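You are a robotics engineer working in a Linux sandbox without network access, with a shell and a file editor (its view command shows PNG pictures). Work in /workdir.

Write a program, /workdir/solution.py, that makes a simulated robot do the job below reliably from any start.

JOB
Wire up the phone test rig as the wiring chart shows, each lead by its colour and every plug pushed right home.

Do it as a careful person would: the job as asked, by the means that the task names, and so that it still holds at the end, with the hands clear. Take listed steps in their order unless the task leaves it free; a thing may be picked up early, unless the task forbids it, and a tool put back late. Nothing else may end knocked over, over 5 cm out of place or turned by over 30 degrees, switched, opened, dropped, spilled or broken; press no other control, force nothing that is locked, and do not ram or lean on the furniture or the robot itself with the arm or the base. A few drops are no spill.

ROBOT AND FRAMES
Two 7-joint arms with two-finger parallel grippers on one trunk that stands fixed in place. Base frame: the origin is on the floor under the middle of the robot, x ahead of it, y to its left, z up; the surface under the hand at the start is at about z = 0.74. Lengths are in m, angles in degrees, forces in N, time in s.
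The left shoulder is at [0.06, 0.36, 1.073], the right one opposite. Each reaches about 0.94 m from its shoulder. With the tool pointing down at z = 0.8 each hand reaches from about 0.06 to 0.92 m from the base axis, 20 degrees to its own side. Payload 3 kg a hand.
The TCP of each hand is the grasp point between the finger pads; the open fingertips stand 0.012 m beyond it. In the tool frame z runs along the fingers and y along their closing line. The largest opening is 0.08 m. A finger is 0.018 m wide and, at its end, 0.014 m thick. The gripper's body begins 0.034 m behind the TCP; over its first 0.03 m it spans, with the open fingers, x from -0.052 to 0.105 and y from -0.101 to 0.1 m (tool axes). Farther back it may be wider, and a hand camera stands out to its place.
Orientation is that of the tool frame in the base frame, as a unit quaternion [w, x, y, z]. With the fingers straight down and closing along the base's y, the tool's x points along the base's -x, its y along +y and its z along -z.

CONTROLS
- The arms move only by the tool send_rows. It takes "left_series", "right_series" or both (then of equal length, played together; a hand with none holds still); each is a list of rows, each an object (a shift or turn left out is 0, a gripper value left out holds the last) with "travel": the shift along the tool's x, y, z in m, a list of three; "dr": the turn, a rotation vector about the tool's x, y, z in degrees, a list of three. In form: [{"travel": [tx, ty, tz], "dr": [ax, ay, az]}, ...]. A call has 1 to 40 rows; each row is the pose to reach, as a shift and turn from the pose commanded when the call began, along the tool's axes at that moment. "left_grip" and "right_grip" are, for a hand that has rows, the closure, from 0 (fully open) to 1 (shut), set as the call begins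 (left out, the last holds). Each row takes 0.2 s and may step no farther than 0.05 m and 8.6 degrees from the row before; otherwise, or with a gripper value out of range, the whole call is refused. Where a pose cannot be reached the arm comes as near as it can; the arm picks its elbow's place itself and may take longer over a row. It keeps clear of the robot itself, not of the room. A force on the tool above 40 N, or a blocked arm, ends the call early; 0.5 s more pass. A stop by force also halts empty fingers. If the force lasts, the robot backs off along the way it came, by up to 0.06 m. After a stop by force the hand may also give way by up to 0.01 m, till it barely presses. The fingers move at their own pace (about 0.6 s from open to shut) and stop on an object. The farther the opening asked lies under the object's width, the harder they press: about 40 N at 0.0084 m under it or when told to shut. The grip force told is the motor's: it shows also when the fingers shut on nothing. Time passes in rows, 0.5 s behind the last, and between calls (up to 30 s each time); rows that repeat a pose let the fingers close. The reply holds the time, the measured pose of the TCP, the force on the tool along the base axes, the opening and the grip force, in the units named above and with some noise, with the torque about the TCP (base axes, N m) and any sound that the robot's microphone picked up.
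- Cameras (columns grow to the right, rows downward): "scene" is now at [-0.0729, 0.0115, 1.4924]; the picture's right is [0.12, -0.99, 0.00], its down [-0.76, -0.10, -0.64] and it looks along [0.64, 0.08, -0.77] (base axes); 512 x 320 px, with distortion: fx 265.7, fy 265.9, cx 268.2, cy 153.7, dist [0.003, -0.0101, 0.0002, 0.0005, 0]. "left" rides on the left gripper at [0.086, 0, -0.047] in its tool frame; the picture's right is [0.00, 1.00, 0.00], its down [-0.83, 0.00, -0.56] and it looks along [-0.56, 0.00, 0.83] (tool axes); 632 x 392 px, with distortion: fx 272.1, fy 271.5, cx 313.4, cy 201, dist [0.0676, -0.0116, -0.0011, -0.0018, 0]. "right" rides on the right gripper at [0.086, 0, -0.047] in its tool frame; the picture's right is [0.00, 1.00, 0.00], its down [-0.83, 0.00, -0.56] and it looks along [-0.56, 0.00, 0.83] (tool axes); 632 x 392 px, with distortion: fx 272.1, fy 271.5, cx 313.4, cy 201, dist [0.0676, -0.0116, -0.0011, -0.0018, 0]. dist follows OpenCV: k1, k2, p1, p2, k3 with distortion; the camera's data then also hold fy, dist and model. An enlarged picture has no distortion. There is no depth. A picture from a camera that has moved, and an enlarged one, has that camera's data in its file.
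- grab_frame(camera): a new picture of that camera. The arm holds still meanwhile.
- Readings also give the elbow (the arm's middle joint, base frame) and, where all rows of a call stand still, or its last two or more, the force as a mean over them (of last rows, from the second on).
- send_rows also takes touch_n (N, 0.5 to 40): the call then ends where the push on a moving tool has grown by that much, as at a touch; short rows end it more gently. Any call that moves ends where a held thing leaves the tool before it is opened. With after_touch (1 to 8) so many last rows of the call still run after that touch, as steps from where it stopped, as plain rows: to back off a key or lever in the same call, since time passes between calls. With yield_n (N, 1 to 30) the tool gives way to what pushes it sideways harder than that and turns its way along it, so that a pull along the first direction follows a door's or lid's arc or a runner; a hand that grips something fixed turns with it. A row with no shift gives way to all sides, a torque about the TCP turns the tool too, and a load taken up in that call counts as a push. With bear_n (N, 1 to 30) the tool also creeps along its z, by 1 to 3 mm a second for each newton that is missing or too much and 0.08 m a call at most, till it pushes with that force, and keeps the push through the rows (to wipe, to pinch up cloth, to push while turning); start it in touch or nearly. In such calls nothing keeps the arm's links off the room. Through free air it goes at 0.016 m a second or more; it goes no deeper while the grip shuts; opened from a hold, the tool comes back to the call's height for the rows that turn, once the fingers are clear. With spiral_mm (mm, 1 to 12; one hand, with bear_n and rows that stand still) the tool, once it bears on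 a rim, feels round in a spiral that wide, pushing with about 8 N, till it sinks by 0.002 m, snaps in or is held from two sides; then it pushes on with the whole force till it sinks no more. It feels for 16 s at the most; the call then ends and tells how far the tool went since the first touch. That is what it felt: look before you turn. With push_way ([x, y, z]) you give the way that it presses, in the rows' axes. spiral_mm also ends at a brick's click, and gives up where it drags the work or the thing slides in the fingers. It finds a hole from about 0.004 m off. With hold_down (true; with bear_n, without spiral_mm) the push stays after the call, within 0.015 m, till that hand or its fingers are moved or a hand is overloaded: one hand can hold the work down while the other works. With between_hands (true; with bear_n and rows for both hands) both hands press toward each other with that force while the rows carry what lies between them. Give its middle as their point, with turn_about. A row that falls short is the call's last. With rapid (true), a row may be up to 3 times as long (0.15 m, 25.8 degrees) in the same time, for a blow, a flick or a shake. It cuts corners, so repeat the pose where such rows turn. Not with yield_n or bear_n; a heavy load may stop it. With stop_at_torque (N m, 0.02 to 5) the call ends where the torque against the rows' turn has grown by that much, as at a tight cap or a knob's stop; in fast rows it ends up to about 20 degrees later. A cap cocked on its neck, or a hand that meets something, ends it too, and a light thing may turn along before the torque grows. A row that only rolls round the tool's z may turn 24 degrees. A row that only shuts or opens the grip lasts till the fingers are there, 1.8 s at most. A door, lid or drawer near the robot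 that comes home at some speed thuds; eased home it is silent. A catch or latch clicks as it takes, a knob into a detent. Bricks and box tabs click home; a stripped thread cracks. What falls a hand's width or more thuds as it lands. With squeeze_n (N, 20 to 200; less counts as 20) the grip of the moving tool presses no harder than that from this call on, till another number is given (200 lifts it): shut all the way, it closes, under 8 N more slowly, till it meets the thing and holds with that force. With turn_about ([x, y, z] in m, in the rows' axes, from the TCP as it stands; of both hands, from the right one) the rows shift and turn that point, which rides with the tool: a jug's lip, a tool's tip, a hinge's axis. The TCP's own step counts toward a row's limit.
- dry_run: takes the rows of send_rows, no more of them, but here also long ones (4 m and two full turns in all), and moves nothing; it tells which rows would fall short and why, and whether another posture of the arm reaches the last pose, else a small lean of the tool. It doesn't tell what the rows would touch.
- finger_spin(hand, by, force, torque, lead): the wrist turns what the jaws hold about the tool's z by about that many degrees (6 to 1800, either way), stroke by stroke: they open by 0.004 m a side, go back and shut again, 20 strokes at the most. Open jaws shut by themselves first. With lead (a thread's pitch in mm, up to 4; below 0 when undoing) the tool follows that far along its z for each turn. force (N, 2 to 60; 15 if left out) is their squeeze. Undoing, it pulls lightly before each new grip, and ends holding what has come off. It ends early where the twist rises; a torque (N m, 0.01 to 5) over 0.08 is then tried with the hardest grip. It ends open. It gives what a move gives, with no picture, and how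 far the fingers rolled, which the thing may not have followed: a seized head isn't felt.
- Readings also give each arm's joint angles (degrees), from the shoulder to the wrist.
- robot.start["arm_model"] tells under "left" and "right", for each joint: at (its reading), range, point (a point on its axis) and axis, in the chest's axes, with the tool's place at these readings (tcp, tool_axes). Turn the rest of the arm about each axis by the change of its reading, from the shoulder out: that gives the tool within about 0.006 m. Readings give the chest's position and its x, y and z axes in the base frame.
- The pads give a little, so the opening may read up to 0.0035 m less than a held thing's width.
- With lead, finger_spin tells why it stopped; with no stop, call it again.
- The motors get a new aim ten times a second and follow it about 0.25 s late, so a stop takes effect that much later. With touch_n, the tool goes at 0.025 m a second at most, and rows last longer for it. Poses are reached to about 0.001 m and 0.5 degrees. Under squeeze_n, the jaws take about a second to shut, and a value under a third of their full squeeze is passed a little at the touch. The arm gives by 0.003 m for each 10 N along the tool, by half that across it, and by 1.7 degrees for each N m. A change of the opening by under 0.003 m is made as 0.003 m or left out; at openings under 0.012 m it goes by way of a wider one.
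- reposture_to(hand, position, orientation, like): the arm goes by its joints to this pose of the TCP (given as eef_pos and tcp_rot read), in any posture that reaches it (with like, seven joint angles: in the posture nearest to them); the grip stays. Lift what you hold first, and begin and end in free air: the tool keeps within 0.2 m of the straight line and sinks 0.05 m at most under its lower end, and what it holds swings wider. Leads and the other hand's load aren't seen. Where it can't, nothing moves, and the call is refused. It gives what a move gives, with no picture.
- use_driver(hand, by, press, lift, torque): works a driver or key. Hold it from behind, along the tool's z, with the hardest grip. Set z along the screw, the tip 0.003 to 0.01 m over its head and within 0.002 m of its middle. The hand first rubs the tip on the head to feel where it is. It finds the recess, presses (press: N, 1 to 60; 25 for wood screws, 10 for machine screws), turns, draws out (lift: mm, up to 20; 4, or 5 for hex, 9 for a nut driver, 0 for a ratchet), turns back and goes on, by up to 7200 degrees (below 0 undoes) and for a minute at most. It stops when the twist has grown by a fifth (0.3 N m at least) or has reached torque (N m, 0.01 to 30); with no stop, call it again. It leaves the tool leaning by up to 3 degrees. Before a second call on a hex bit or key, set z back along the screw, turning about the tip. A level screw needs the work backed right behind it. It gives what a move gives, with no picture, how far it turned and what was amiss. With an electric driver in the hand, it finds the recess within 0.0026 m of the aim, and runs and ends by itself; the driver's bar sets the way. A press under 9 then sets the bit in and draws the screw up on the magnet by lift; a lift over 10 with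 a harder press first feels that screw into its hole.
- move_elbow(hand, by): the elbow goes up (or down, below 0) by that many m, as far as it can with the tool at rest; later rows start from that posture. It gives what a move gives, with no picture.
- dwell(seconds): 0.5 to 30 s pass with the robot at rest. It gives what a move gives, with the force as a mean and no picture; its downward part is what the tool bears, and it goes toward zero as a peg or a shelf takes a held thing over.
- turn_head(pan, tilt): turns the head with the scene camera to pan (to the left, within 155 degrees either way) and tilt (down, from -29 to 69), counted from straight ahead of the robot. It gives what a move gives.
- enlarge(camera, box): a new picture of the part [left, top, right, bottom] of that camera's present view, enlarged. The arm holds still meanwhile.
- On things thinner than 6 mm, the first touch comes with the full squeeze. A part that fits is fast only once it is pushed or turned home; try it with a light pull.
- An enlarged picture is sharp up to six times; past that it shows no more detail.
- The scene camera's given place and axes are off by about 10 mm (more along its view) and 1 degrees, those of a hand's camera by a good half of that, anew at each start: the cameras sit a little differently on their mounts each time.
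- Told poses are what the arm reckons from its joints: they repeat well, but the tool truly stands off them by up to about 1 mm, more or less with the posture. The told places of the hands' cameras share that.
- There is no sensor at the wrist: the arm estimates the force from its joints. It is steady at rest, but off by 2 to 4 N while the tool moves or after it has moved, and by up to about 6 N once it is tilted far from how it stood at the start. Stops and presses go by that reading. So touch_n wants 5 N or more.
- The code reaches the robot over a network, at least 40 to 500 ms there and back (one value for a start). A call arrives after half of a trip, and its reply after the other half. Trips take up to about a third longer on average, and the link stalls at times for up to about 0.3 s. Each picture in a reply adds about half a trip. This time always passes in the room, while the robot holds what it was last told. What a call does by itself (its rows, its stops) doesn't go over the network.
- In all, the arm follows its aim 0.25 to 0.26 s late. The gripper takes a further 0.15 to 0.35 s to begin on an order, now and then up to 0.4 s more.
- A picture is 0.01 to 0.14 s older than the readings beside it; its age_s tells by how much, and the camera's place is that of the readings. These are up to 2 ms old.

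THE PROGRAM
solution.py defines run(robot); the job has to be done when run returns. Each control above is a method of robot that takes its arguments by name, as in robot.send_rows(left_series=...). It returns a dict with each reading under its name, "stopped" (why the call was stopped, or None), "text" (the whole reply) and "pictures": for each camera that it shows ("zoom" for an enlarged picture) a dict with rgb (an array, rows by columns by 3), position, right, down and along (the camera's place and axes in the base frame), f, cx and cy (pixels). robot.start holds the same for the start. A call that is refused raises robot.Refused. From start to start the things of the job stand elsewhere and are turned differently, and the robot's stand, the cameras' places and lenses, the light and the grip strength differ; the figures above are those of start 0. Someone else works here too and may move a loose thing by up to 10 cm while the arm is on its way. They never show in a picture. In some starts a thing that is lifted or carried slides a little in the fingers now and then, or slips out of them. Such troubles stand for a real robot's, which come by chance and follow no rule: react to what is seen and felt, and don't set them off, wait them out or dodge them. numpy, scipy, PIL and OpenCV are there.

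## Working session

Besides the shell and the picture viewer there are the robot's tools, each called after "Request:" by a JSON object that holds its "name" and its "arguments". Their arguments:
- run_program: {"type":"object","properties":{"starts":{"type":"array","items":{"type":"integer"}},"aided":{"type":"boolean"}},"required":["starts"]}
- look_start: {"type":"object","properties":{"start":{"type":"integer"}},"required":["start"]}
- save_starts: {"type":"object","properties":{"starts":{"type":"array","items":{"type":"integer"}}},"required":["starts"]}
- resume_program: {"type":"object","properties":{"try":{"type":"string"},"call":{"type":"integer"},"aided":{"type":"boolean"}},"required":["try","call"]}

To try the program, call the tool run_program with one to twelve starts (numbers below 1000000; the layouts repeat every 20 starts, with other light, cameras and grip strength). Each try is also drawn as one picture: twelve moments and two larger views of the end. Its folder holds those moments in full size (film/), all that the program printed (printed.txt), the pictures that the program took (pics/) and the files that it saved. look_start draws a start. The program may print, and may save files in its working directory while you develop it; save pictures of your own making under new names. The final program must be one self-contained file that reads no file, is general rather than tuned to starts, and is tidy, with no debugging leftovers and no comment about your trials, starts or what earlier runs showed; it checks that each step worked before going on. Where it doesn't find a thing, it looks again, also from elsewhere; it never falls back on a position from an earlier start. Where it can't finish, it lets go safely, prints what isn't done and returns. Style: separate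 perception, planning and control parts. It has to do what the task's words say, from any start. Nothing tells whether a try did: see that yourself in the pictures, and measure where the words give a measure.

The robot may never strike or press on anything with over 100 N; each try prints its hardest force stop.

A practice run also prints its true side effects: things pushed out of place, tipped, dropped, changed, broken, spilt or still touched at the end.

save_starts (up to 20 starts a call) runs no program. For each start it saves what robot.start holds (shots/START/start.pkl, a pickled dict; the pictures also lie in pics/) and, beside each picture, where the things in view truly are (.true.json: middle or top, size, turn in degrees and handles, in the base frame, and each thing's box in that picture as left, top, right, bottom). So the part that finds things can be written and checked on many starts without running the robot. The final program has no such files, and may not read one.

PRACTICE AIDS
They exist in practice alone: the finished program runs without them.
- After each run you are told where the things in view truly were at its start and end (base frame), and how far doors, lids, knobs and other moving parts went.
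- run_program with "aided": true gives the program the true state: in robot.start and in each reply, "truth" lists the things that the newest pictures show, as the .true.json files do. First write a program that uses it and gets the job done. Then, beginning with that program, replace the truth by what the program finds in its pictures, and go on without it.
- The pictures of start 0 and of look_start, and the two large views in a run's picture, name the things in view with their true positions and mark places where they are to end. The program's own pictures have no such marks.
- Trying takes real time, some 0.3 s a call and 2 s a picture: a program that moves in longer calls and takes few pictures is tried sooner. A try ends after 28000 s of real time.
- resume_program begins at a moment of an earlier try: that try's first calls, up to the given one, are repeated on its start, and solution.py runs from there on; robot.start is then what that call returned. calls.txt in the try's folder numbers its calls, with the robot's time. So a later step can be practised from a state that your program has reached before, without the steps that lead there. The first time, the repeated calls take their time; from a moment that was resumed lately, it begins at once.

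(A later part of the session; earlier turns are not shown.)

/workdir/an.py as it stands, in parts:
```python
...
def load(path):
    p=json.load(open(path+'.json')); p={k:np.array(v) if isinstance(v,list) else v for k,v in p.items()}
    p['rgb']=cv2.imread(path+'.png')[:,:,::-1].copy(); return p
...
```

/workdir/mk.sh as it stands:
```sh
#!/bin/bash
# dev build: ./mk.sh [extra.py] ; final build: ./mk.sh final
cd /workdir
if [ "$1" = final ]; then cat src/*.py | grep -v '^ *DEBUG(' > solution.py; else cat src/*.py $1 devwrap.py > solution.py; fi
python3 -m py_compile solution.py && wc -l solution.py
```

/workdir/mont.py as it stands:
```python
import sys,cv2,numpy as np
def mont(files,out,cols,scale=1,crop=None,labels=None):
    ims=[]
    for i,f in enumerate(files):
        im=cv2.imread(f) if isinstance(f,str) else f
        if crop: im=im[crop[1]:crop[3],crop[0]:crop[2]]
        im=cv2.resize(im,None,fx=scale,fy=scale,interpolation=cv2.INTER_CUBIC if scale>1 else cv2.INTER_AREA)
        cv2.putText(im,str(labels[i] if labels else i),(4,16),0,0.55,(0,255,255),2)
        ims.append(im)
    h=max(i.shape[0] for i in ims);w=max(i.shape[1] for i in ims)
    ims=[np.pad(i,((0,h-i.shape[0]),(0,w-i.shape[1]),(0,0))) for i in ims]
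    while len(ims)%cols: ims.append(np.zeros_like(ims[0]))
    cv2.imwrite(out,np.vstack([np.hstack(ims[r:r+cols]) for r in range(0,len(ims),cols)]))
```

View /workdir/runs/027_start90/film.png

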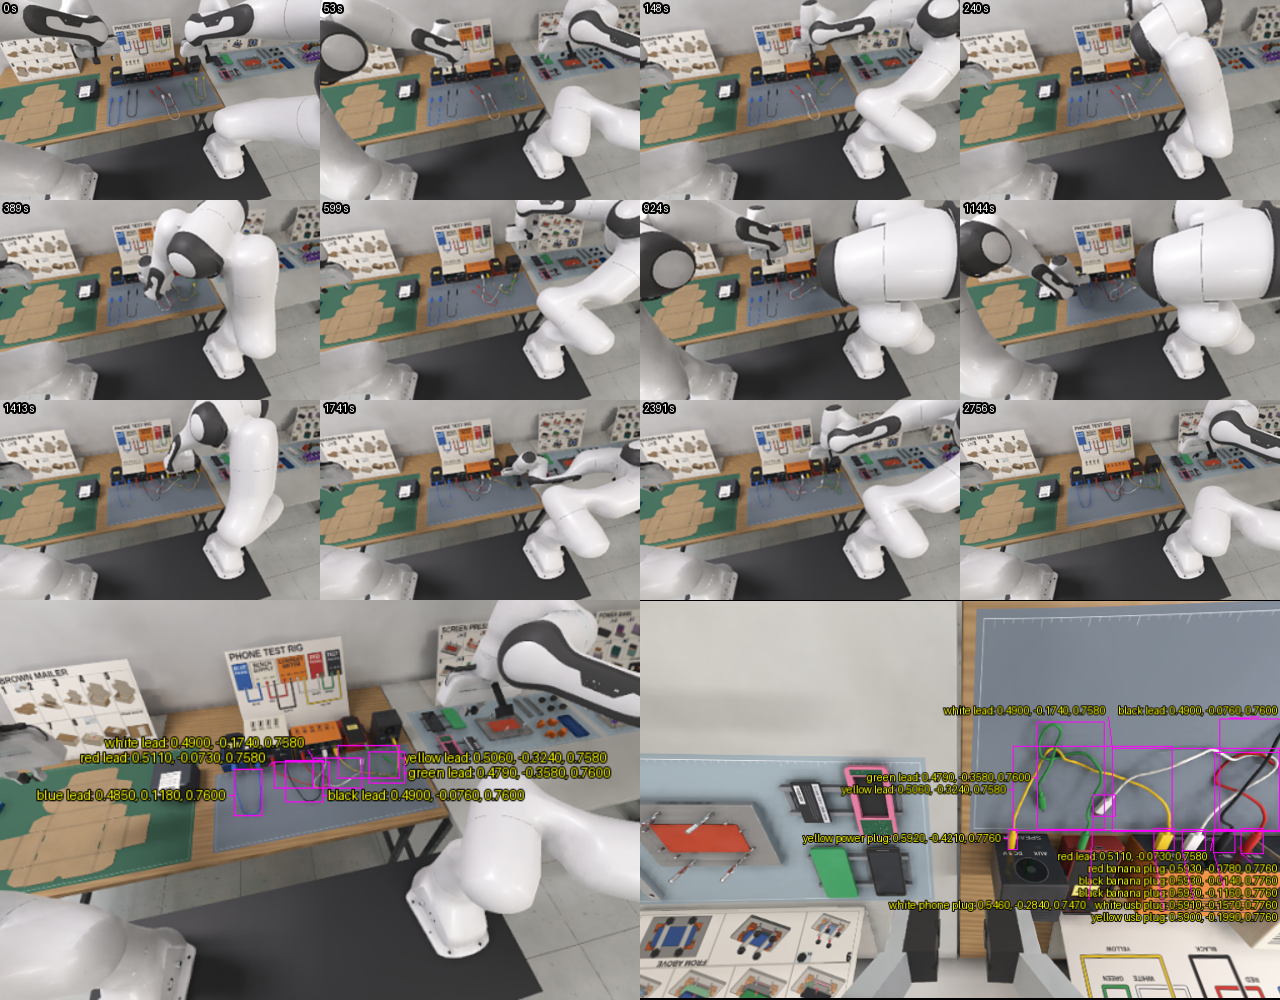

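```bash
cd /workdir && python3 -c "
import cv2,numpy as np,glob
ims=[]
for d in sorted(glob.glob('runs/027_*')):
    im=cv2.imread(d+'/film.png')[600:,640:].copy()
    cv2.putText(im,d[-2:],(5,25),0,0.9,(0,0,255),2); ims.append(im)
cv2.imwrite('tmp/b.png',np.vstack([np.hstack(ims[i:i+3]) for i in range(0,12,3)]))
"; cat p2.py; cat lg.sh; cat pv.py; cat t34.py; ls runs; du -sh runs shots tmp; df -h . | tail -1
```

```text
import sys,re
# very short: one token per step
for run in sys.argv[2:]:
    out=[];n=0
    for l in open(f'runs/{run}/out.txt'):
        m=re.search(r'^(\d+)s c(\d+) p(\d+) +(\S+)',l)
        if not m:
            if 'Error' in l: out.append(l.strip())
            continue
        if m[4]=='STEP':
            n+=1
            if n>int(sys.argv[1]): break
            k=re.search(r'k=(\d+)',l)[1]; g=[float(x) for x in re.findall(r'\((-?[\d.]+)\)',l)]
            e=re.search(r'entry=\[(.*?)\]',l); e=f'~{1000*sum(float(x)**2 for x in e[1].split())**.5:.0f}' if e else ''
            if 'shift=None' in l: out.append(f' {k}{e}'+(f'(c{g[5]:.0f},p{m[3]})' if g and g[5]>=40 else ''))
            else: out.append(f' S{k}{e}(p{m[3]},r{g[2]*1000:.0f},c{g[5]:.0f})')
        elif m[4]=='MISHAP':
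            w=l.split('what=')[1]; out.append('!'+next((b for a,b in(('stopped','stop'),('short','reach'),("can't be",'NOSTEP'),('close on','grip'),('badly','bad'),('slipped','slip'),('longer','gone'),('holds','HOLD'),("wasn't",'lost'),('find','miss')) if a in w),'?')+f'[{m[3]}]')
        elif m[4]=='hooked' and out[-1]!='^': out.append('^')
        elif m[4]=='>>' and 'pop' in l: out.append('POP')
        elif m[4]=='>>' and 'its limit' in l: out.append('LIMIT')
        elif m[4]=='finished': out.append(f' | {m[1]}s')
    print(run[4:],''.join(out))
#!/bin/bash
# lg.sh RUN FROM TO : compact log between robot times
awk -v a=${2:-0} -v b=${3:-99999} '{t=$1+0} t>=a && t<=b' runs/$1/out.txt | grep -v -E ' (costs|posture|plug|survey|  >>) ' | sed 's/np.float64//g; s/heard=None//; s/  */ /g; s/\[ /[/g' | cut -c1-${4:-150}
import sys,glob
from mont import mont
run,out,cols,scale=sys.argv[1],sys.argv[2],int(sys.argv[3]),float(sys.argv[4])
F=[f for f in sorted(glob.glob(f'runs/{run}/pics/*.png'),key=lambda f:int(f.split('/')[-1].split('_')[0])) if '/000_' not in f]
n=[int(a) for a in sys.argv[5:]]
mont([F[i] for i in n],f'tmp/{out}.png',cols,scale,labels=n)
# final close-ups of the yellow USB plug and the two green plugs, from the pictures of final-build runs
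import sys, glob, json, cv2, numpy as np
rows=[]
for run in sys.argv[1:]:
    zs=sorted(glob.glob(run+'/pics/*_zoom.json'), key=lambda f:int(f.split('/')[-1].split('_')[0]))[-12:]
    ys=[json.load(open(z))['position'][1] for z in zs]
    right=zs[:6] if ys[0]<ys[6] else zs[6:]
    ims=[]
    for n,k in ((1,7),(3,9),(4,10)):
        im=cv2.imread(right[n][:-4]+'png'); h,w=im.shape[:2]
        im=cv2.resize(np.ascontiguousarray(im[:,w//2-h//3:w//2+h//3]),(150,225),interpolation=cv2.INTER_AREA); cv2.putText(im,f'{run.split("start")[-1]}:{k}',(3,218),0,0.5,(0,255,255),1); ims.append(im)
    rows.append(np.hstack(ims))
while len(rows)%3: rows.append(0*rows[0])
cv2.imwrite('tmp/b.png',np.vstack([np.hstack(rows[i:i+3]) for i in range(0,len(rows),3)]))
002_start1
003_start1
004_start0
004_start1
004_start10
004_start17
004_start3
004_start4
005_start1
006_start1
007_start1
008_start1
008_start2
008_start5
008_start6
009_start1
009_start3
010_start0
010_start1
010_start17
010_start2
010_start3
011_start1
012_start1
013_start1
014_start0
014_start1
014_start4
014_start5
014_start7
014_start8
015_start5
016_start1
016_start10
016_start11
016_start12
016_start13
016_start4
016_start5
016_start6
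016_start8
016_start9
017_start1
017_start10
017_start12
017_start13
017_start17
017_start4
017_start5
017_start9
018_start0
018_start10
018_start14
018_start15
018_start16
018_start18
018_start19
018_start2
018_start3
018_start7
018_start8
018_start9
019_start21
019_start23
019_start24
019_start25
019_start26
019_start27
019_start30
019_start31
019_start32
019_start33
019_start37
019_start38
020_start20
020_start22
020_start28
020_start29
020_start34
020_start35
020_start36
020_start39
020_start44
020_start50
020_start53
020_start58
022_start44
023_start60
023_start61
023_start62
023_start64
023_start65
023_start67
023_start68
023_start69
023_start70
023_start73
023_start75
023_start78
025_start64
026_start61
026_start70
026_start73
026_start78
027_start82
027_start83
027_start84
027_start86
027_start90
027_start91
027_start92
027_start94
027_start96
027_start97
027_start98
027_start99
2.9G	runs
65M	shots
44M	tmp
/dev/vda        252G  4.5G   77G   6% /
```

View /workdir/tmp/b.png

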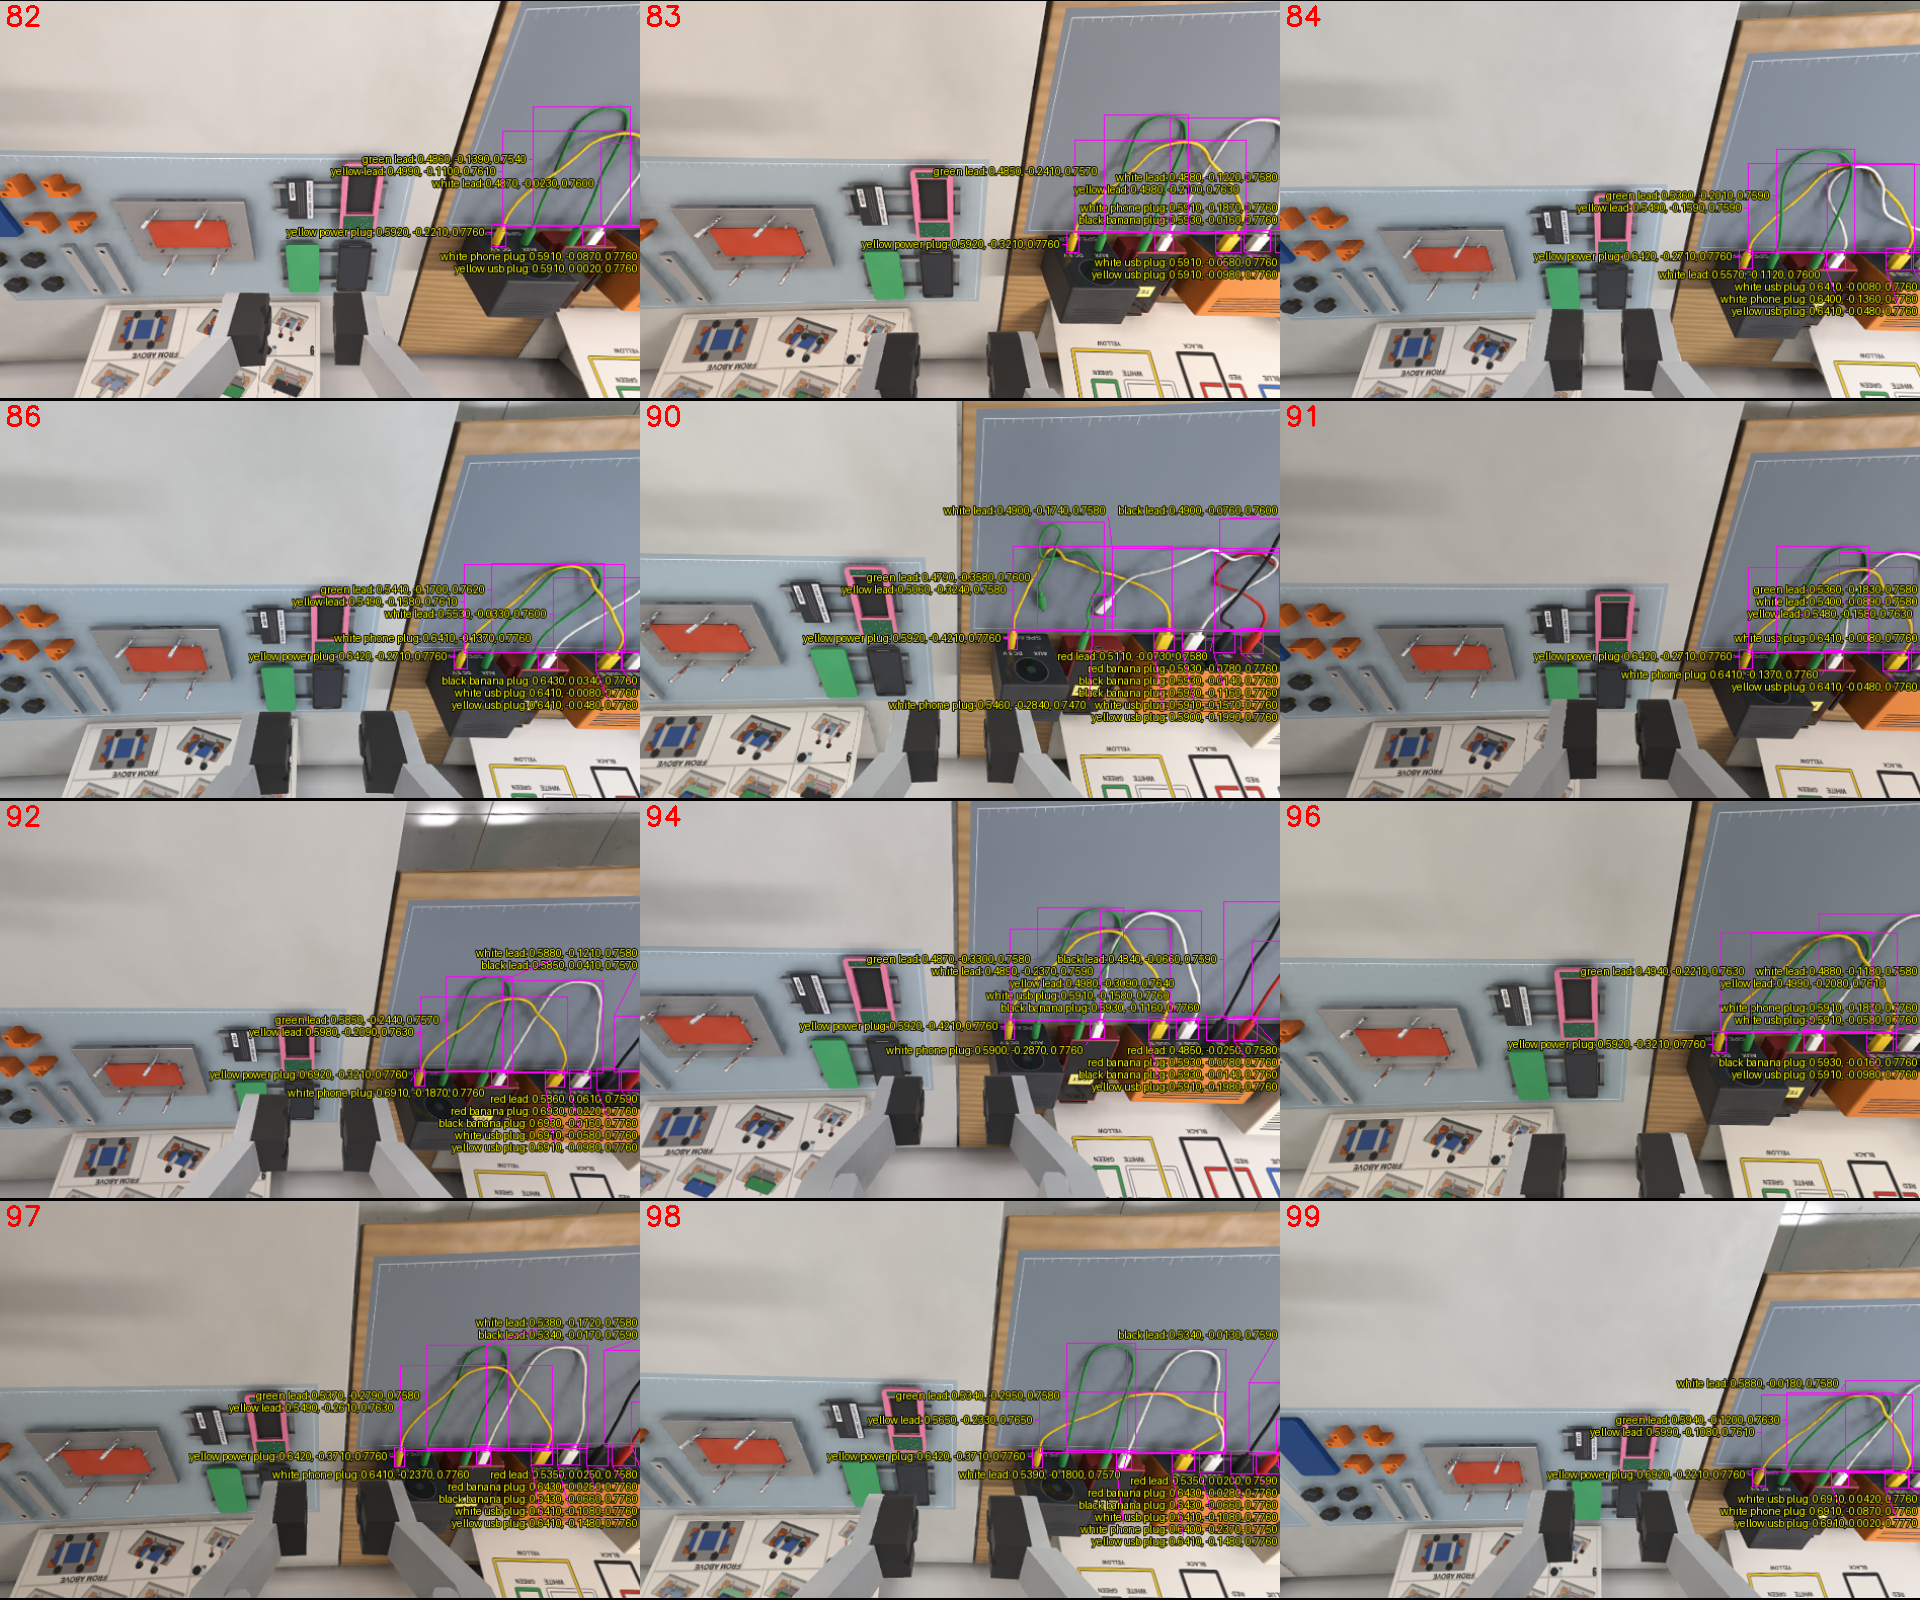

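```bash
cd /workdir && ./mk.sh
```

```text
1889 solution.py
```

Request:
{"name": "run_program", "arguments": {"starts": [90,110,130,150], "aided": true}}

```text
start 90: the program ran to its end; ended at 1183 s after 558 calls; force stops 0; side effects: none; picture: runs/028_start90/film.png
truly, at the start (base frame, m): blue lead middle [0.376, 0.188, 0.742]; blue phone plug middle [0.486, 0.204, 0.744], turned -96.0 degrees; blue usb plug middle [0.48, 0.149, 0.744], turned -96.0 degrees; red lead middle [0.415, -0.139, 0.743]; red banana plug middle [0.498, -0.061, 0.745], turned -66.0 degrees; red banana plug middle [0.526, -0.11, 0.745], turned -61.0 degrees; black lead middle [0.411, 0.079, 0.742]; black banana plug middle [0.525, 0.091, 0.745], turned -98.0 degrees; black banana plug middle [0.517, 0.036, 0.745], turned -98.0 degrees; white lead middle [0.334, -0.164, 0.743]; white usb plug middle [0.439, -0.129, 0.745], turned -86.0 degrees; white phone plug middle [0.442, -0.175, 0.745], turned -82.0 degrees; yellow lead middle [0.438, -0.399, 0.743]; yellow usb plug middle [0.545, -0.402, 0.744], turned -105.0 degrees; yellow power plug middle [0.54, -0.458, 0.745], turned -108.0 degrees; green lead middle [0.398, -0.334, 0.743]
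truly, at the end (base frame, m): blue lead middle [0.485, 0.118, 0.759]; blue phone plug middle [0.591, 0.161, 0.776], turned -90.0 degrees; blue usb plug middle [0.591, 0.08, 0.776], turned -90.0 degrees; red lead middle [0.514, -0.077, 0.759]; red banana plug middle [0.593, 0.028, 0.776], turned -89.0 degrees; red banana plug middle [0.593, -0.078, 0.776], turned -90.0 degrees; black lead middle [0.485, -0.061, 0.758]; black banana plug middle [0.593, -0.014, 0.776], turned -90.0 degrees; black banana plug middle [0.593, -0.116, 0.776], turned -90.0 degrees; white lead middle [0.511, -0.176, 0.764]; white usb plug middle [0.591, -0.158, 0.776], turned -90.0 degrees; white phone plug middle [0.591, -0.287, 0.776], turned -91.0 degrees; yellow lead middle [0.519, -0.326, 0.767]; yellow usb plug middle [0.591, -0.198, 0.776], turned -89.0 degrees; yellow power plug middle [0.592, -0.421, 0.776], turned -90.0 degrees; green lead middle [0.507, -0.312, 0.759]
Going on from a new look: the right hand was stopped.
All twelve plugs are home.

start 110: the program ran to its end; ended at 883 s after 510 calls; force stops 0; side effects: none; picture: runs/028_start110/film.png
truly, at the start (base frame, m): blue lead middle [0.376, 0.188, 0.742]; blue usb plug middle [0.48, 0.149, 0.744], turned -96.0 degrees; red lead middle [0.415, -0.139, 0.743]; red banana plug middle [0.498, -0.061, 0.745], turned -66.0 degrees; red banana plug middle [0.526, -0.11, 0.745], turned -61.0 degrees; black lead middle [0.411, 0.079, 0.742]; black banana plug middle [0.517, 0.036, 0.745], turned -98.0 degrees; white lead middle [0.334, -0.164, 0.743]; white usb plug middle [0.439, -0.129, 0.745], turned -86.0 degrees; yellow lead middle [0.438, -0.399, 0.743]; yellow usb plug middle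 [0.545, -0.402, 0.744], turned -105.0 degrees; yellow power plug middle [0.54, -0.458, 0.745], turned -108.0 degrees; green lead middle [0.398, -0.334, 0.743]; green audio plug middle [0.51, -0.299, 0.745], turned -86.0 degrees; green audio plug middle [0.507, -0.352, 0.746], turned -86.0 degrees; address label middle [0.536, 0.345, 0.815], turned -90.0 degrees
truly, at the end (base frame, m): blue lead middle [0.485, 0.118, 0.76]; blue phone plug middle [0.591, 0.161, 0.776], turned -90.0 degrees; blue usb plug middle [0.591, 0.08, 0.776], turned -90.0 degrees; red lead middle [0.513, -0.077, 0.76]; red banana plug middle [0.593, 0.028, 0.776], turned -90.0 degrees; red banana plug middle [0.593, -0.078, 0.776], turned -90.0 degrees; black lead middle [0.485, -0.061, 0.757]; black banana plug middle [0.593, -0.014, 0.776], turned -90.0 degrees; black banana plug middle [0.593, -0.116, 0.776], turned -90.0 degrees; white lead middle [0.511, -0.175, 0.764]; white usb plug middle [0.591, -0.158, 0.776], turned -90.0 degrees; white phone plug middle [0.59, -0.286, 0.776], turned -92.0 degrees; yellow lead middle [0.515, -0.324, 0.766]; yellow usb plug middle [0.591, -0.199, 0.776], turned -87.0 degrees; yellow power plug middle [0.592, -0.421, 0.776], turned -91.0 degrees; green lead middle [0.506, -0.309, 0.759]
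truly, parts that move: brown mailer right wall top turns from 90 (shut) to 0 (open) degrees: 0 at the start, 0 to 0 on the way, 0 at the end
All twelve plugs are home.

start 130: the program ran to its end; ended at 1398 s after 800 calls; force stops 0; side effects: none; picture: runs/028_start130/film.png
truly, at the start (base frame, m): blue lead middle [0.376, 0.188, 0.742]; blue phone plug middle [0.486, 0.204, 0.744], turned -96.0 degrees; blue usb plug middle [0.48, 0.149, 0.744], turned -96.0 degrees; red lead middle [0.415, -0.139, 0.743]; red banana plug middle [0.498, -0.061, 0.745], turned -66.0 degrees; red banana plug middle [0.526, -0.11, 0.745], turned -61.0 degrees; black lead middle [0.411, 0.079, 0.742]; black banana plug middle [0.525, 0.091, 0.745], turned -98.0 degrees; black banana plug middle [0.517, 0.036, 0.745], turned -98.0 degrees; white lead middle [0.334, -0.164, 0.743]; white usb plug middle [0.439, -0.129, 0.745], turned -86.0 degrees; white phone plug middle [0.442, -0.175, 0.745], turned -82.0 degrees; yellow lead middle [0.438, -0.399, 0.743]; yellow usb plug middle [0.545, -0.402, 0.744], turned -105.0 degrees; yellow power plug middle [0.54, -0.458, 0.745], turned -108.0 degrees; green lead middle [0.398, -0.334, 0.743]
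truly, at the end (base frame, m): blue lead middle [0.485, 0.118, 0.759]; blue phone plug middle [0.591, 0.161, 0.776], turned -90.0 degrees; blue usb plug middle [0.591, 0.08, 0.776], turned -90.0 degrees; red lead middle [0.512, -0.075, 0.76]; red banana plug middle [0.593, 0.028, 0.776], turned -90.0 degrees; red banana plug middle [0.593, -0.078, 0.776], turned -90.0 degrees; black lead middle [0.485, -0.061, 0.758]; black banana plug middle [0.593, -0.014, 0.776], turned -90.0 degrees; black banana plug middle [0.593, -0.116, 0.776], turned -90.0 degrees; white lead middle [0.51, -0.176, 0.764]; white usb plug middle [0.591, -0.158, 0.776], turned -90.0 degrees; white phone plug middle [0.591, -0.287, 0.776], turned -91.0 degrees; yellow lead middle [0.531, -0.312, 0.758]; yellow usb plug middle [0.591, -0.198, 0.776], turned -91.0 degrees; yellow power plug middle [0.583, -0.437, 0.747], turned 168.0 degrees; green lead middle [0.507, -0.342, 0.761]
Going on from a new look: the fingers didn't close on the green lead alone.
Going on from a new look: the fingers didn't close on the yellow lead alone.
Going on from a new look: the yellow plug sits badly in the fingers.
Going on from a new look: the fingers didn't close on the yellow lead alone.
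Going on from a new look: the fingers didn't close on the yellow lead alone.
Going on from a new look: the fingers didn't close on the yellow lead alone.
Going on from a new look: the fingers didn't close on the yellow lead alone.
Going on from a new look: the fingers didn't close on the yellow lead alone.
Going on from a new look: the yellow lead can't be reached.
Going on from a new look: the yellow lead can't be reached.
Going on from a new look: the yellow lead can't be reached.
Going on from a new look: the yellow lead can't be reached.
Going on from a new look: the yellow lead can't be reached.
Going on from a new look: the yellow lead can't be reached.
Going on from a new look: the yellow lead can't be reached.
Going on from a new look: the yellow lead can't be reached.
Going on from a new look: the yellow lead can't be reached.
Going on from a new look: the yellow lead can't be reached.
Going on from a new look: the yellow lead can't be reached.
Going on from a new look: the yellow lead can't be reached.
Going on from a new look: the yellow lead can't be reached.
Going on from a new look: the yellow lead can't be reached.
Going on from a new look: the yellow lead can't be reached.
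Going on from a new look: the yellow lead can't be reached.
Going on from a new look: the yellow lead can't be reached.
Going on from a new look: the yellow lead can't be reached.
Going on from a new look: the yellow lead can't be reached.
Going on from a new look: the yellow lead can't be reached.
Going on from a new look: the yellow lead can't be reached.
Going on from a new look: the yellow lead can't be reached.
Going on from a new look: the yellow lead can't be reached.
Going on from a new look: the yellow lead can't be reached.
Going on from a new look: the yellow lead can't be reached.
Going on from a new look: the yellow lead can't be reached.
Going on from a new look: the yellow lead can't be reached.
Not plugged in: speaker DC.

start 150: the program ran to its end; ended at 1275 s after 694 calls; force stops 1, the hardest at 40 N; side effects: none; picture: runs/028_start150/film.png
truly, at the start (base frame, m): blue lead middle [0.376, 0.188, 0.742]; blue phone plug middle [0.486, 0.204, 0.744], turned -96.0 degrees; blue usb plug middle [0.48, 0.149, 0.744], turned -96.0 degrees; red lead middle [0.415, -0.139, 0.743]; red banana plug middle [0.498, -0.061, 0.745], turned -66.0 degrees; red banana plug middle [0.526, -0.11, 0.745], turned -61.0 degrees; black lead middle [0.411, 0.079, 0.742]; black banana plug middle [0.525, 0.091, 0.745], turned -98.0 degrees; black banana plug middle [0.517, 0.036, 0.745], turned -98.0 degrees; white lead middle [0.334, -0.164, 0.743]; white usb plug middle [0.439, -0.129, 0.745], turned -86.0 degrees; white phone plug middle [0.442, -0.175, 0.745], turned -82.0 degrees; yellow lead middle [0.438, -0.399, 0.743]; yellow usb plug middle [0.545, -0.402, 0.744], turned -105.0 degrees; yellow power plug middle [0.54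, -0.458, 0.745], turned -108.0 degrees; green lead middle [0.398, -0.334, 0.743]
truly, at the end (base frame, m): blue lead middle [0.485, 0.118, 0.76]; blue phone plug middle [0.591, 0.161, 0.776], turned -90.0 degrees; blue usb plug middle [0.591, 0.08, 0.776], turned -90.0 degrees; red lead middle [0.508, -0.066, 0.773]; red banana plug middle [0.593, 0.028, 0.776], turned -90.0 degrees; red banana plug middle [0.593, -0.078, 0.776], turned 91.0 degrees; black lead middle [0.485, -0.065, 0.766]; black banana plug middle [0.593, -0.014, 0.776], turned -90.0 degrees; black banana plug middle [0.593, -0.116, 0.776], turned -90.0 degrees; white lead middle [0.514, -0.174, 0.767]; white usb plug middle [0.591, -0.158, 0.776], turned -90.0 degrees; white phone plug middle [0.591, -0.287, 0.776], turned -90.0 degrees; yellow lead middle [0.517, -0.32, 0.762]; yellow usb plug middle [0.591, -0.198, 0.776], turned -89.0 degrees; yellow power plug middle [0.592, -0.421, 0.776], turned -90.0 degrees; green lead middle [0.519, -0.303, 0.757]
Going on from a new look: the fingers didn't close on the white lead alone.
Going on from a new look: the fingers didn't close on the white lead alone.
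All twelve plugs are home.
```

```bash
cd /workdir && cp tmp/solution_v10_final.py solution.py; python3 p2.py 26 028_start90 028_start110 028_start130 028_start150; ls runs/028_start130 runs/028_start130/pics | head -20; cat mont.py
```

```text
start90  7 S10(p45,r61,c46) S9(p53,r45,c32) 11 S10(p70,r55,c108)!stop[70] S10(p77,r15,c36) 9 S8(p93,r43,c63) S6(p99,r15,c52) 6 8 S4(p126,r21,c28) 4 5 2 3 1 0 10~0 | 1182s
start110  7 S10(p44,r61,c46) S9(p52,r15,c52) S10(p61,r21,c7) 10 11 9 S8(p94,r43,c71) 6 8 S4(p117,r17,c24) 4 5 3 1 0 2 | 883s
start130  7 S10(p44,r61,c48)!grip[44] S10~4(p52,r77,c69) 9 10(c158,p69) S11~8(p77,r118,c114)!grip[77] 11!bad[85] S11~12(p92,r118,c131)!grip[92] S8(p99,r43,c65) 6 8 4 5 3 1 0 2 S11~12(p176,r126,c123)!grip[176] S11~12(p181,r142,c139)!grip[181] S11~12(p186,r156,c152)!grip[186] S11~20(p191,r142,c143)!grip[191] 11!NOSTEP[196] 11!NOSTEP[201] 11!NOSTEP[206] 11!NOSTEP[211] 11!NOSTEP[216]
start150  7 S10(p44,r61,c46) S9(p52,r15,c48) 10 11 S9(p78,r21,c28) 9~4 S8(p93,r43,c71) S6(p98,r15,c62)!grip[99] 6(c59,p104) 8 S4(p122,r21,c28) S4(p132,r21,c28) S4(p142,r21,c28) 5 3 1 0 2 S4~8(p192,r121,c114)^ 4~12 S8~8(p215,r45,c58)POP!grip[215] S8~12(p224,r109,c139) S8(p228,r43,c30) S8(p232,r75,c64)LIMIT 8 | 1275s
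runs/028_start130:
calls.txt
film
film.png
log0.pkl
log1.pkl
log2.pkl
log3.pkl
log4.pkl
out.txt
pics
printed.txt
solution.py

runs/028_start130/pics:
000_left.json
000_left.png
000_right.json
000_right.png
000_scene.json
import sys,cv2,numpy as np
def mont(files,out,cols,scale=1,crop=None,labels=None):
    ims=[]
    for i,f in enumerate(files):
        im=cv2.imread(f) if isinstance(f,str) else f
        if crop: im=im[crop[1]:crop[3],crop[0]:crop[2]]
        im=cv2.resize(im,None,fx=scale,fy=scale,interpolation=cv2.INTER_CUBIC if scale>1 else cv2.INTER_AREA)
        cv2.putText(im,str(labels[i] if labels else i),(4,16),0,0.55,(0,255,255),2)
        ims.append(im)
    h=max(i.shape[0] for i in ims);w=max(i.shape[1] for i in ims)
    ims=[np.pad(i,((0,h-i.shape[0]),(0,w-i.shape[1]),(0,0))) for i in ims]
    while len(ims)%cols: ims.append(np.zeros_like(ims[0]))
    cv2.imwrite(out,np.vstack([np.hstack(ims[r:r+cols]) for r in range(0,len(ims),cols)]))
```

```bash
cd /workdir && grep -E ' survey ' runs/028_start130/out.txt | head -14 | cut -c1-260; cat > sv.py <<'E'
# sv.py RUN COLS SCALE SIDE [from to]: the survey views (turned upright) of a dev run
import sys,glob,pickle,cv2,numpy as np
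from mont import mont
run,cols,scale,side=sys.argv[1],int(sys.argv[2]),float(sys.argv[3]),sys.argv[4]
a,b=(int(x) for x in sys.argv[5:7]) if len(sys.argv)>5 else (0,9999)
L=[]
for i in range(len(glob.glob(f'runs/{run}/log*.pkl'))): L+=pickle.load(open(f'runs/{run}/log{i}.pkl','rb'))
ims,lab=[],[]
for n,e in enumerate(L):
    if a<=n<=b and e['cam']==side and e['tag']=='table_view' and L[n-1]['tag']!='look_closely':
        im=cv2.imdecode(e['pic']['rgb'],1)[::-1,::-1,::-1]
        ims.append(np.ascontiguousarray(im[50:370,110:530])); lab.append(n)
mont(ims,'tmp/b.png',cols,scale,labels=lab)
E
python3 sv.py 028_start130 4 1 right 0 180
```

```text
39s c25 p13 survey side=right loose=[6, 7, 8, 9, 10, 11] early=[] bulky=[]
80s c46 p25 survey side=left loose=[0, 1, 2, 3, 4, 5, 6, 7, 8, 9, 10, 11] early=[(2, 6, 1.0), (2, 8, 1.0), (4, 6, 1.0), (4, 8, 1.0)] bulky=[([-0.082,  0.282,  0.415]), ([-0.121,  0.3  ,  0.415])]
95s c55 p32 survey side=right loose=[0, 1, 2, 3, 4, 5, 6, 7, 8, 9, 10, 11] early=[(2, 6, 1.0), (2, 8, 1.0), (4, 6, 1.0), (4, 8, 1.0), (8, 2, 0.25), (8, 4, 0.25)] bulky=[]
152s c84 p42 survey side=right loose=[0, 1, 2, 3, 4, 5, 6, 8, 9, 10, 11] early=[(2, 6, 1.0), (2, 8, 1.0), (4, 6, 1.0), (4, 8, 1.0), (8, 2, 0.25), (8, 4, 0.25), (9, 10, 0.25)] bulky=[]
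187s c102 p50 survey side=right loose=[0, 1, 2, 3, 4, 5, 6, 8, 9, 10, 11] early=[(2, 6, 1.0), (2, 8, 1.0), (4, 6, 1.0), (4, 8, 1.0), (8, 2, 0.25), (8, 4, 0.25), (9, 3, 0.25), (9, 5, 0.25), (9, 10, 0.25)] bulky=[]
236s c123 p58 survey side=right loose=[0, 1, 2, 3, 4, 5, 6, 8, 9, 10, 11] early=[(2, 6, 1.0), (2, 8, 1.0), (4, 6, 1.0), (4, 8, 1.0), (8, 2, 0.25), (8, 4, 0.25), (10, 9, 0.25), (10, 11, 0.25)] bulky=[]
294s c153 p67 survey side=right loose=[0, 1, 2, 3, 4, 5, 6, 8, 10, 11] early=[(2, 6, 1.0), (2, 8, 1.0), (4, 6, 1.0), (4, 8, 1.0), (8, 2, 0.25), (8, 4, 0.25), (10, 11, 0.25)] bulky=[]
358s c188 p75 survey side=right loose=[0, 1, 2, 3, 4, 5, 6, 8, 11] early=[(2, 6, 1.0), (2, 8, 1.0), (4, 6, 1.0), (4, 8, 1.0), (8, 2, 0.25), (8, 4, 0.25)] bulky=[]
394s c206 p81 survey side=right loose=[0, 1, 2, 3, 4, 5, 6, 8, 11] early=[(2, 6, 1.0), (2, 8, 1.0), (4, 6, 1.0), (4, 8, 1.0), (8, 2, 0.25), (8, 4, 0.25)] bulky=[]
450s c227 p90 survey side=right loose=[0, 1, 2, 3, 4, 5, 6, 8, 11] early=[(2, 6, 1.0), (2, 8, 1.0), (4, 6, 1.0), (4, 8, 1.0), (8, 2, 0.25), (8, 4, 0.25)] bulky=[]
489s c248 p97 survey side=right loose=[0, 1, 2, 3, 4, 5, 6, 8, 11] early=[(2, 6, 1.0), (2, 8, 1.0), (4, 6, 1.0), (4, 8, 1.0), (8, 2, 0.25), (8, 4, 0.25)] bulky=[]
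523s c263 p104 survey side=right loose=[0, 1, 2, 3, 4, 5, 6, 8, 11] early=[(2, 6, 1.0), (2, 8, 1.0), (4, 6, 1.0), (4, 8, 1.0), (8, 2, 0.25), (8, 4, 0.25)] bulky=[]
577s c291 p112 survey side=right loose=[0, 1, 2, 3, 4, 5, 8, 11] early=[(2, 6, 1.0), (2, 8, 1.0), (4, 6, 1.0), (4, 8, 1.0)] bulky=[]
628s c317 p119 survey side=right loose=[0, 1, 2, 3, 4, 5, 11] early=[(2, 6, 1.0), (2, 8, 1.0), (4, 6, 1.0), (4, 8, 1.0)] bulky=[]
```

View /workdir/tmp/b.png

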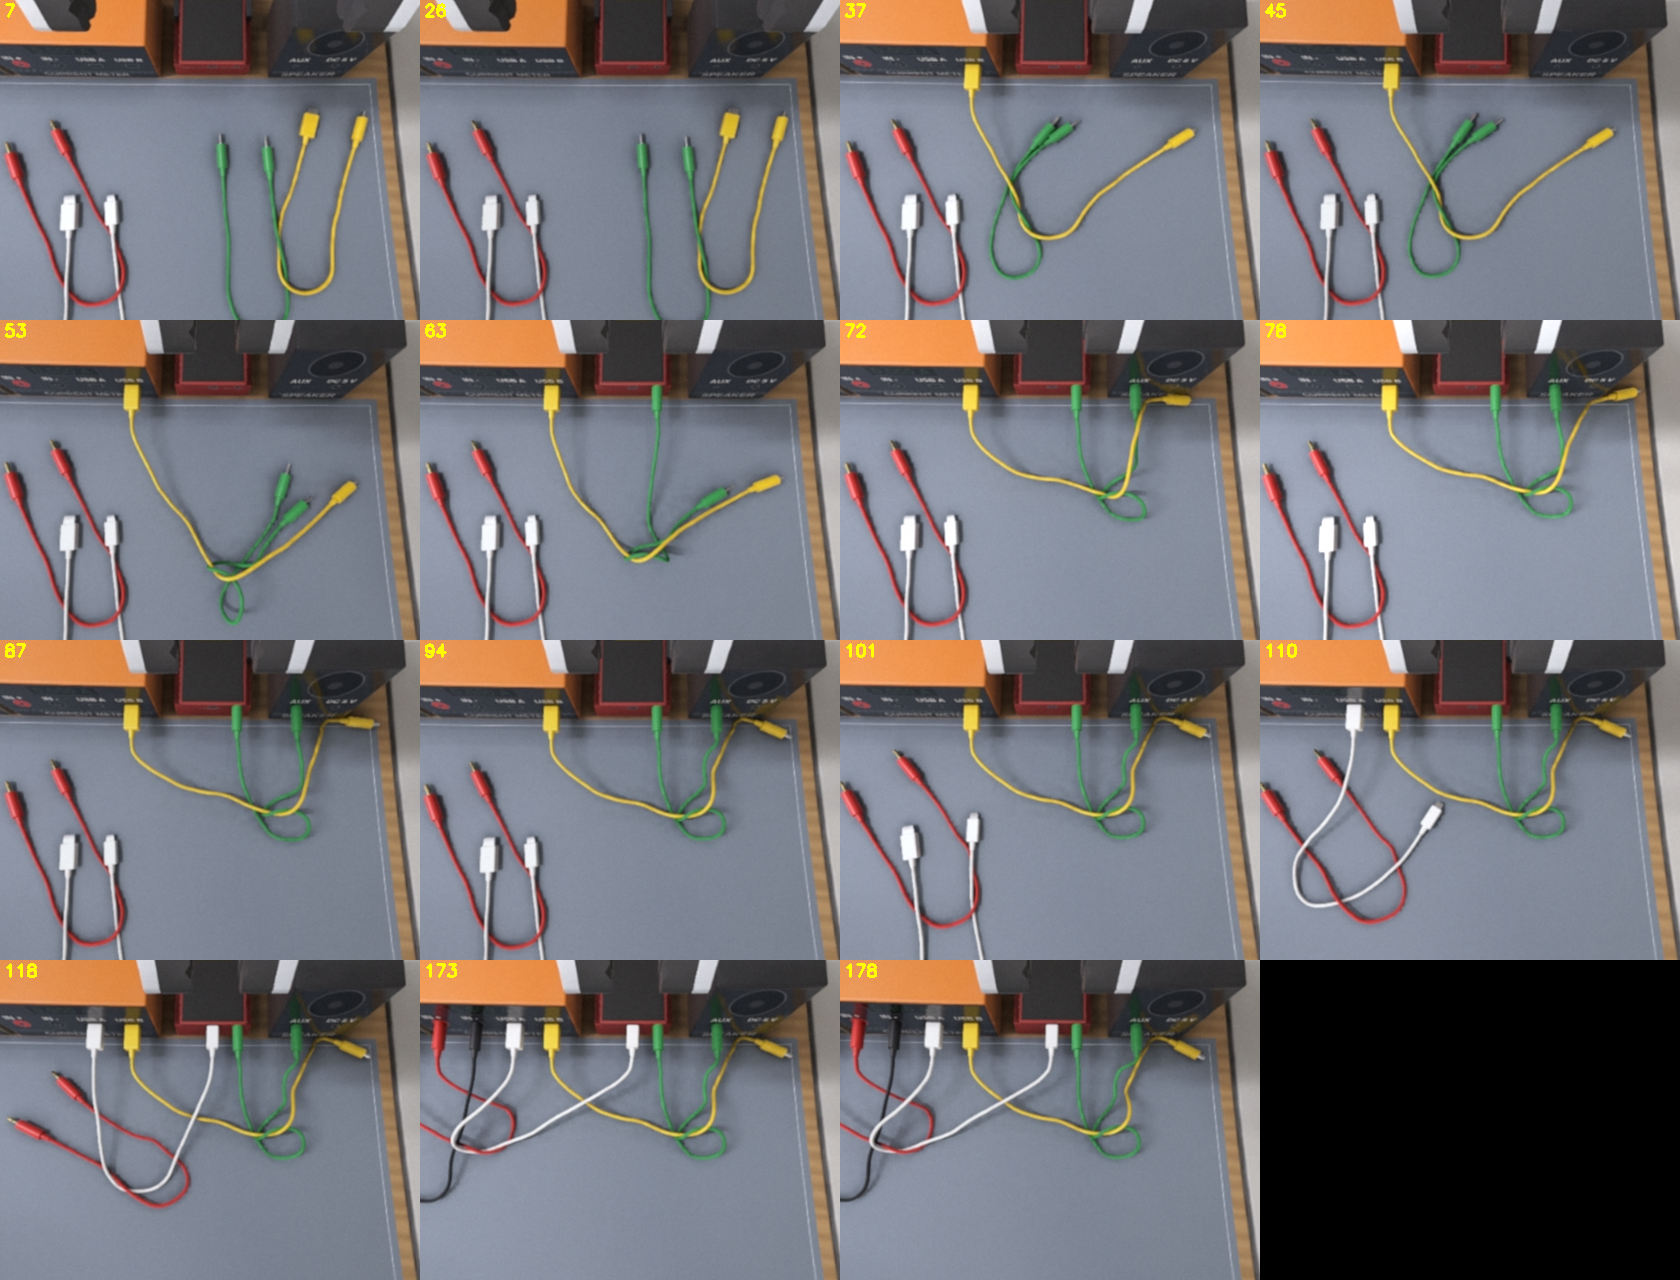

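```bash
cd /workdir && python3 sv.py 028_start150 5 0.8 right 30 250 && cp tmp/b.png tmp/c.png && python3 sv.py 028_start110 5 0.8 right 30 250 && python3 -c "
import cv2,numpy as np
cv2.imwrite('tmp/b.png',np.vstack([cv2.imread('tmp/c.png'),cv2.imread('tmp/b.png')]))"
```

```text
(no output)
```

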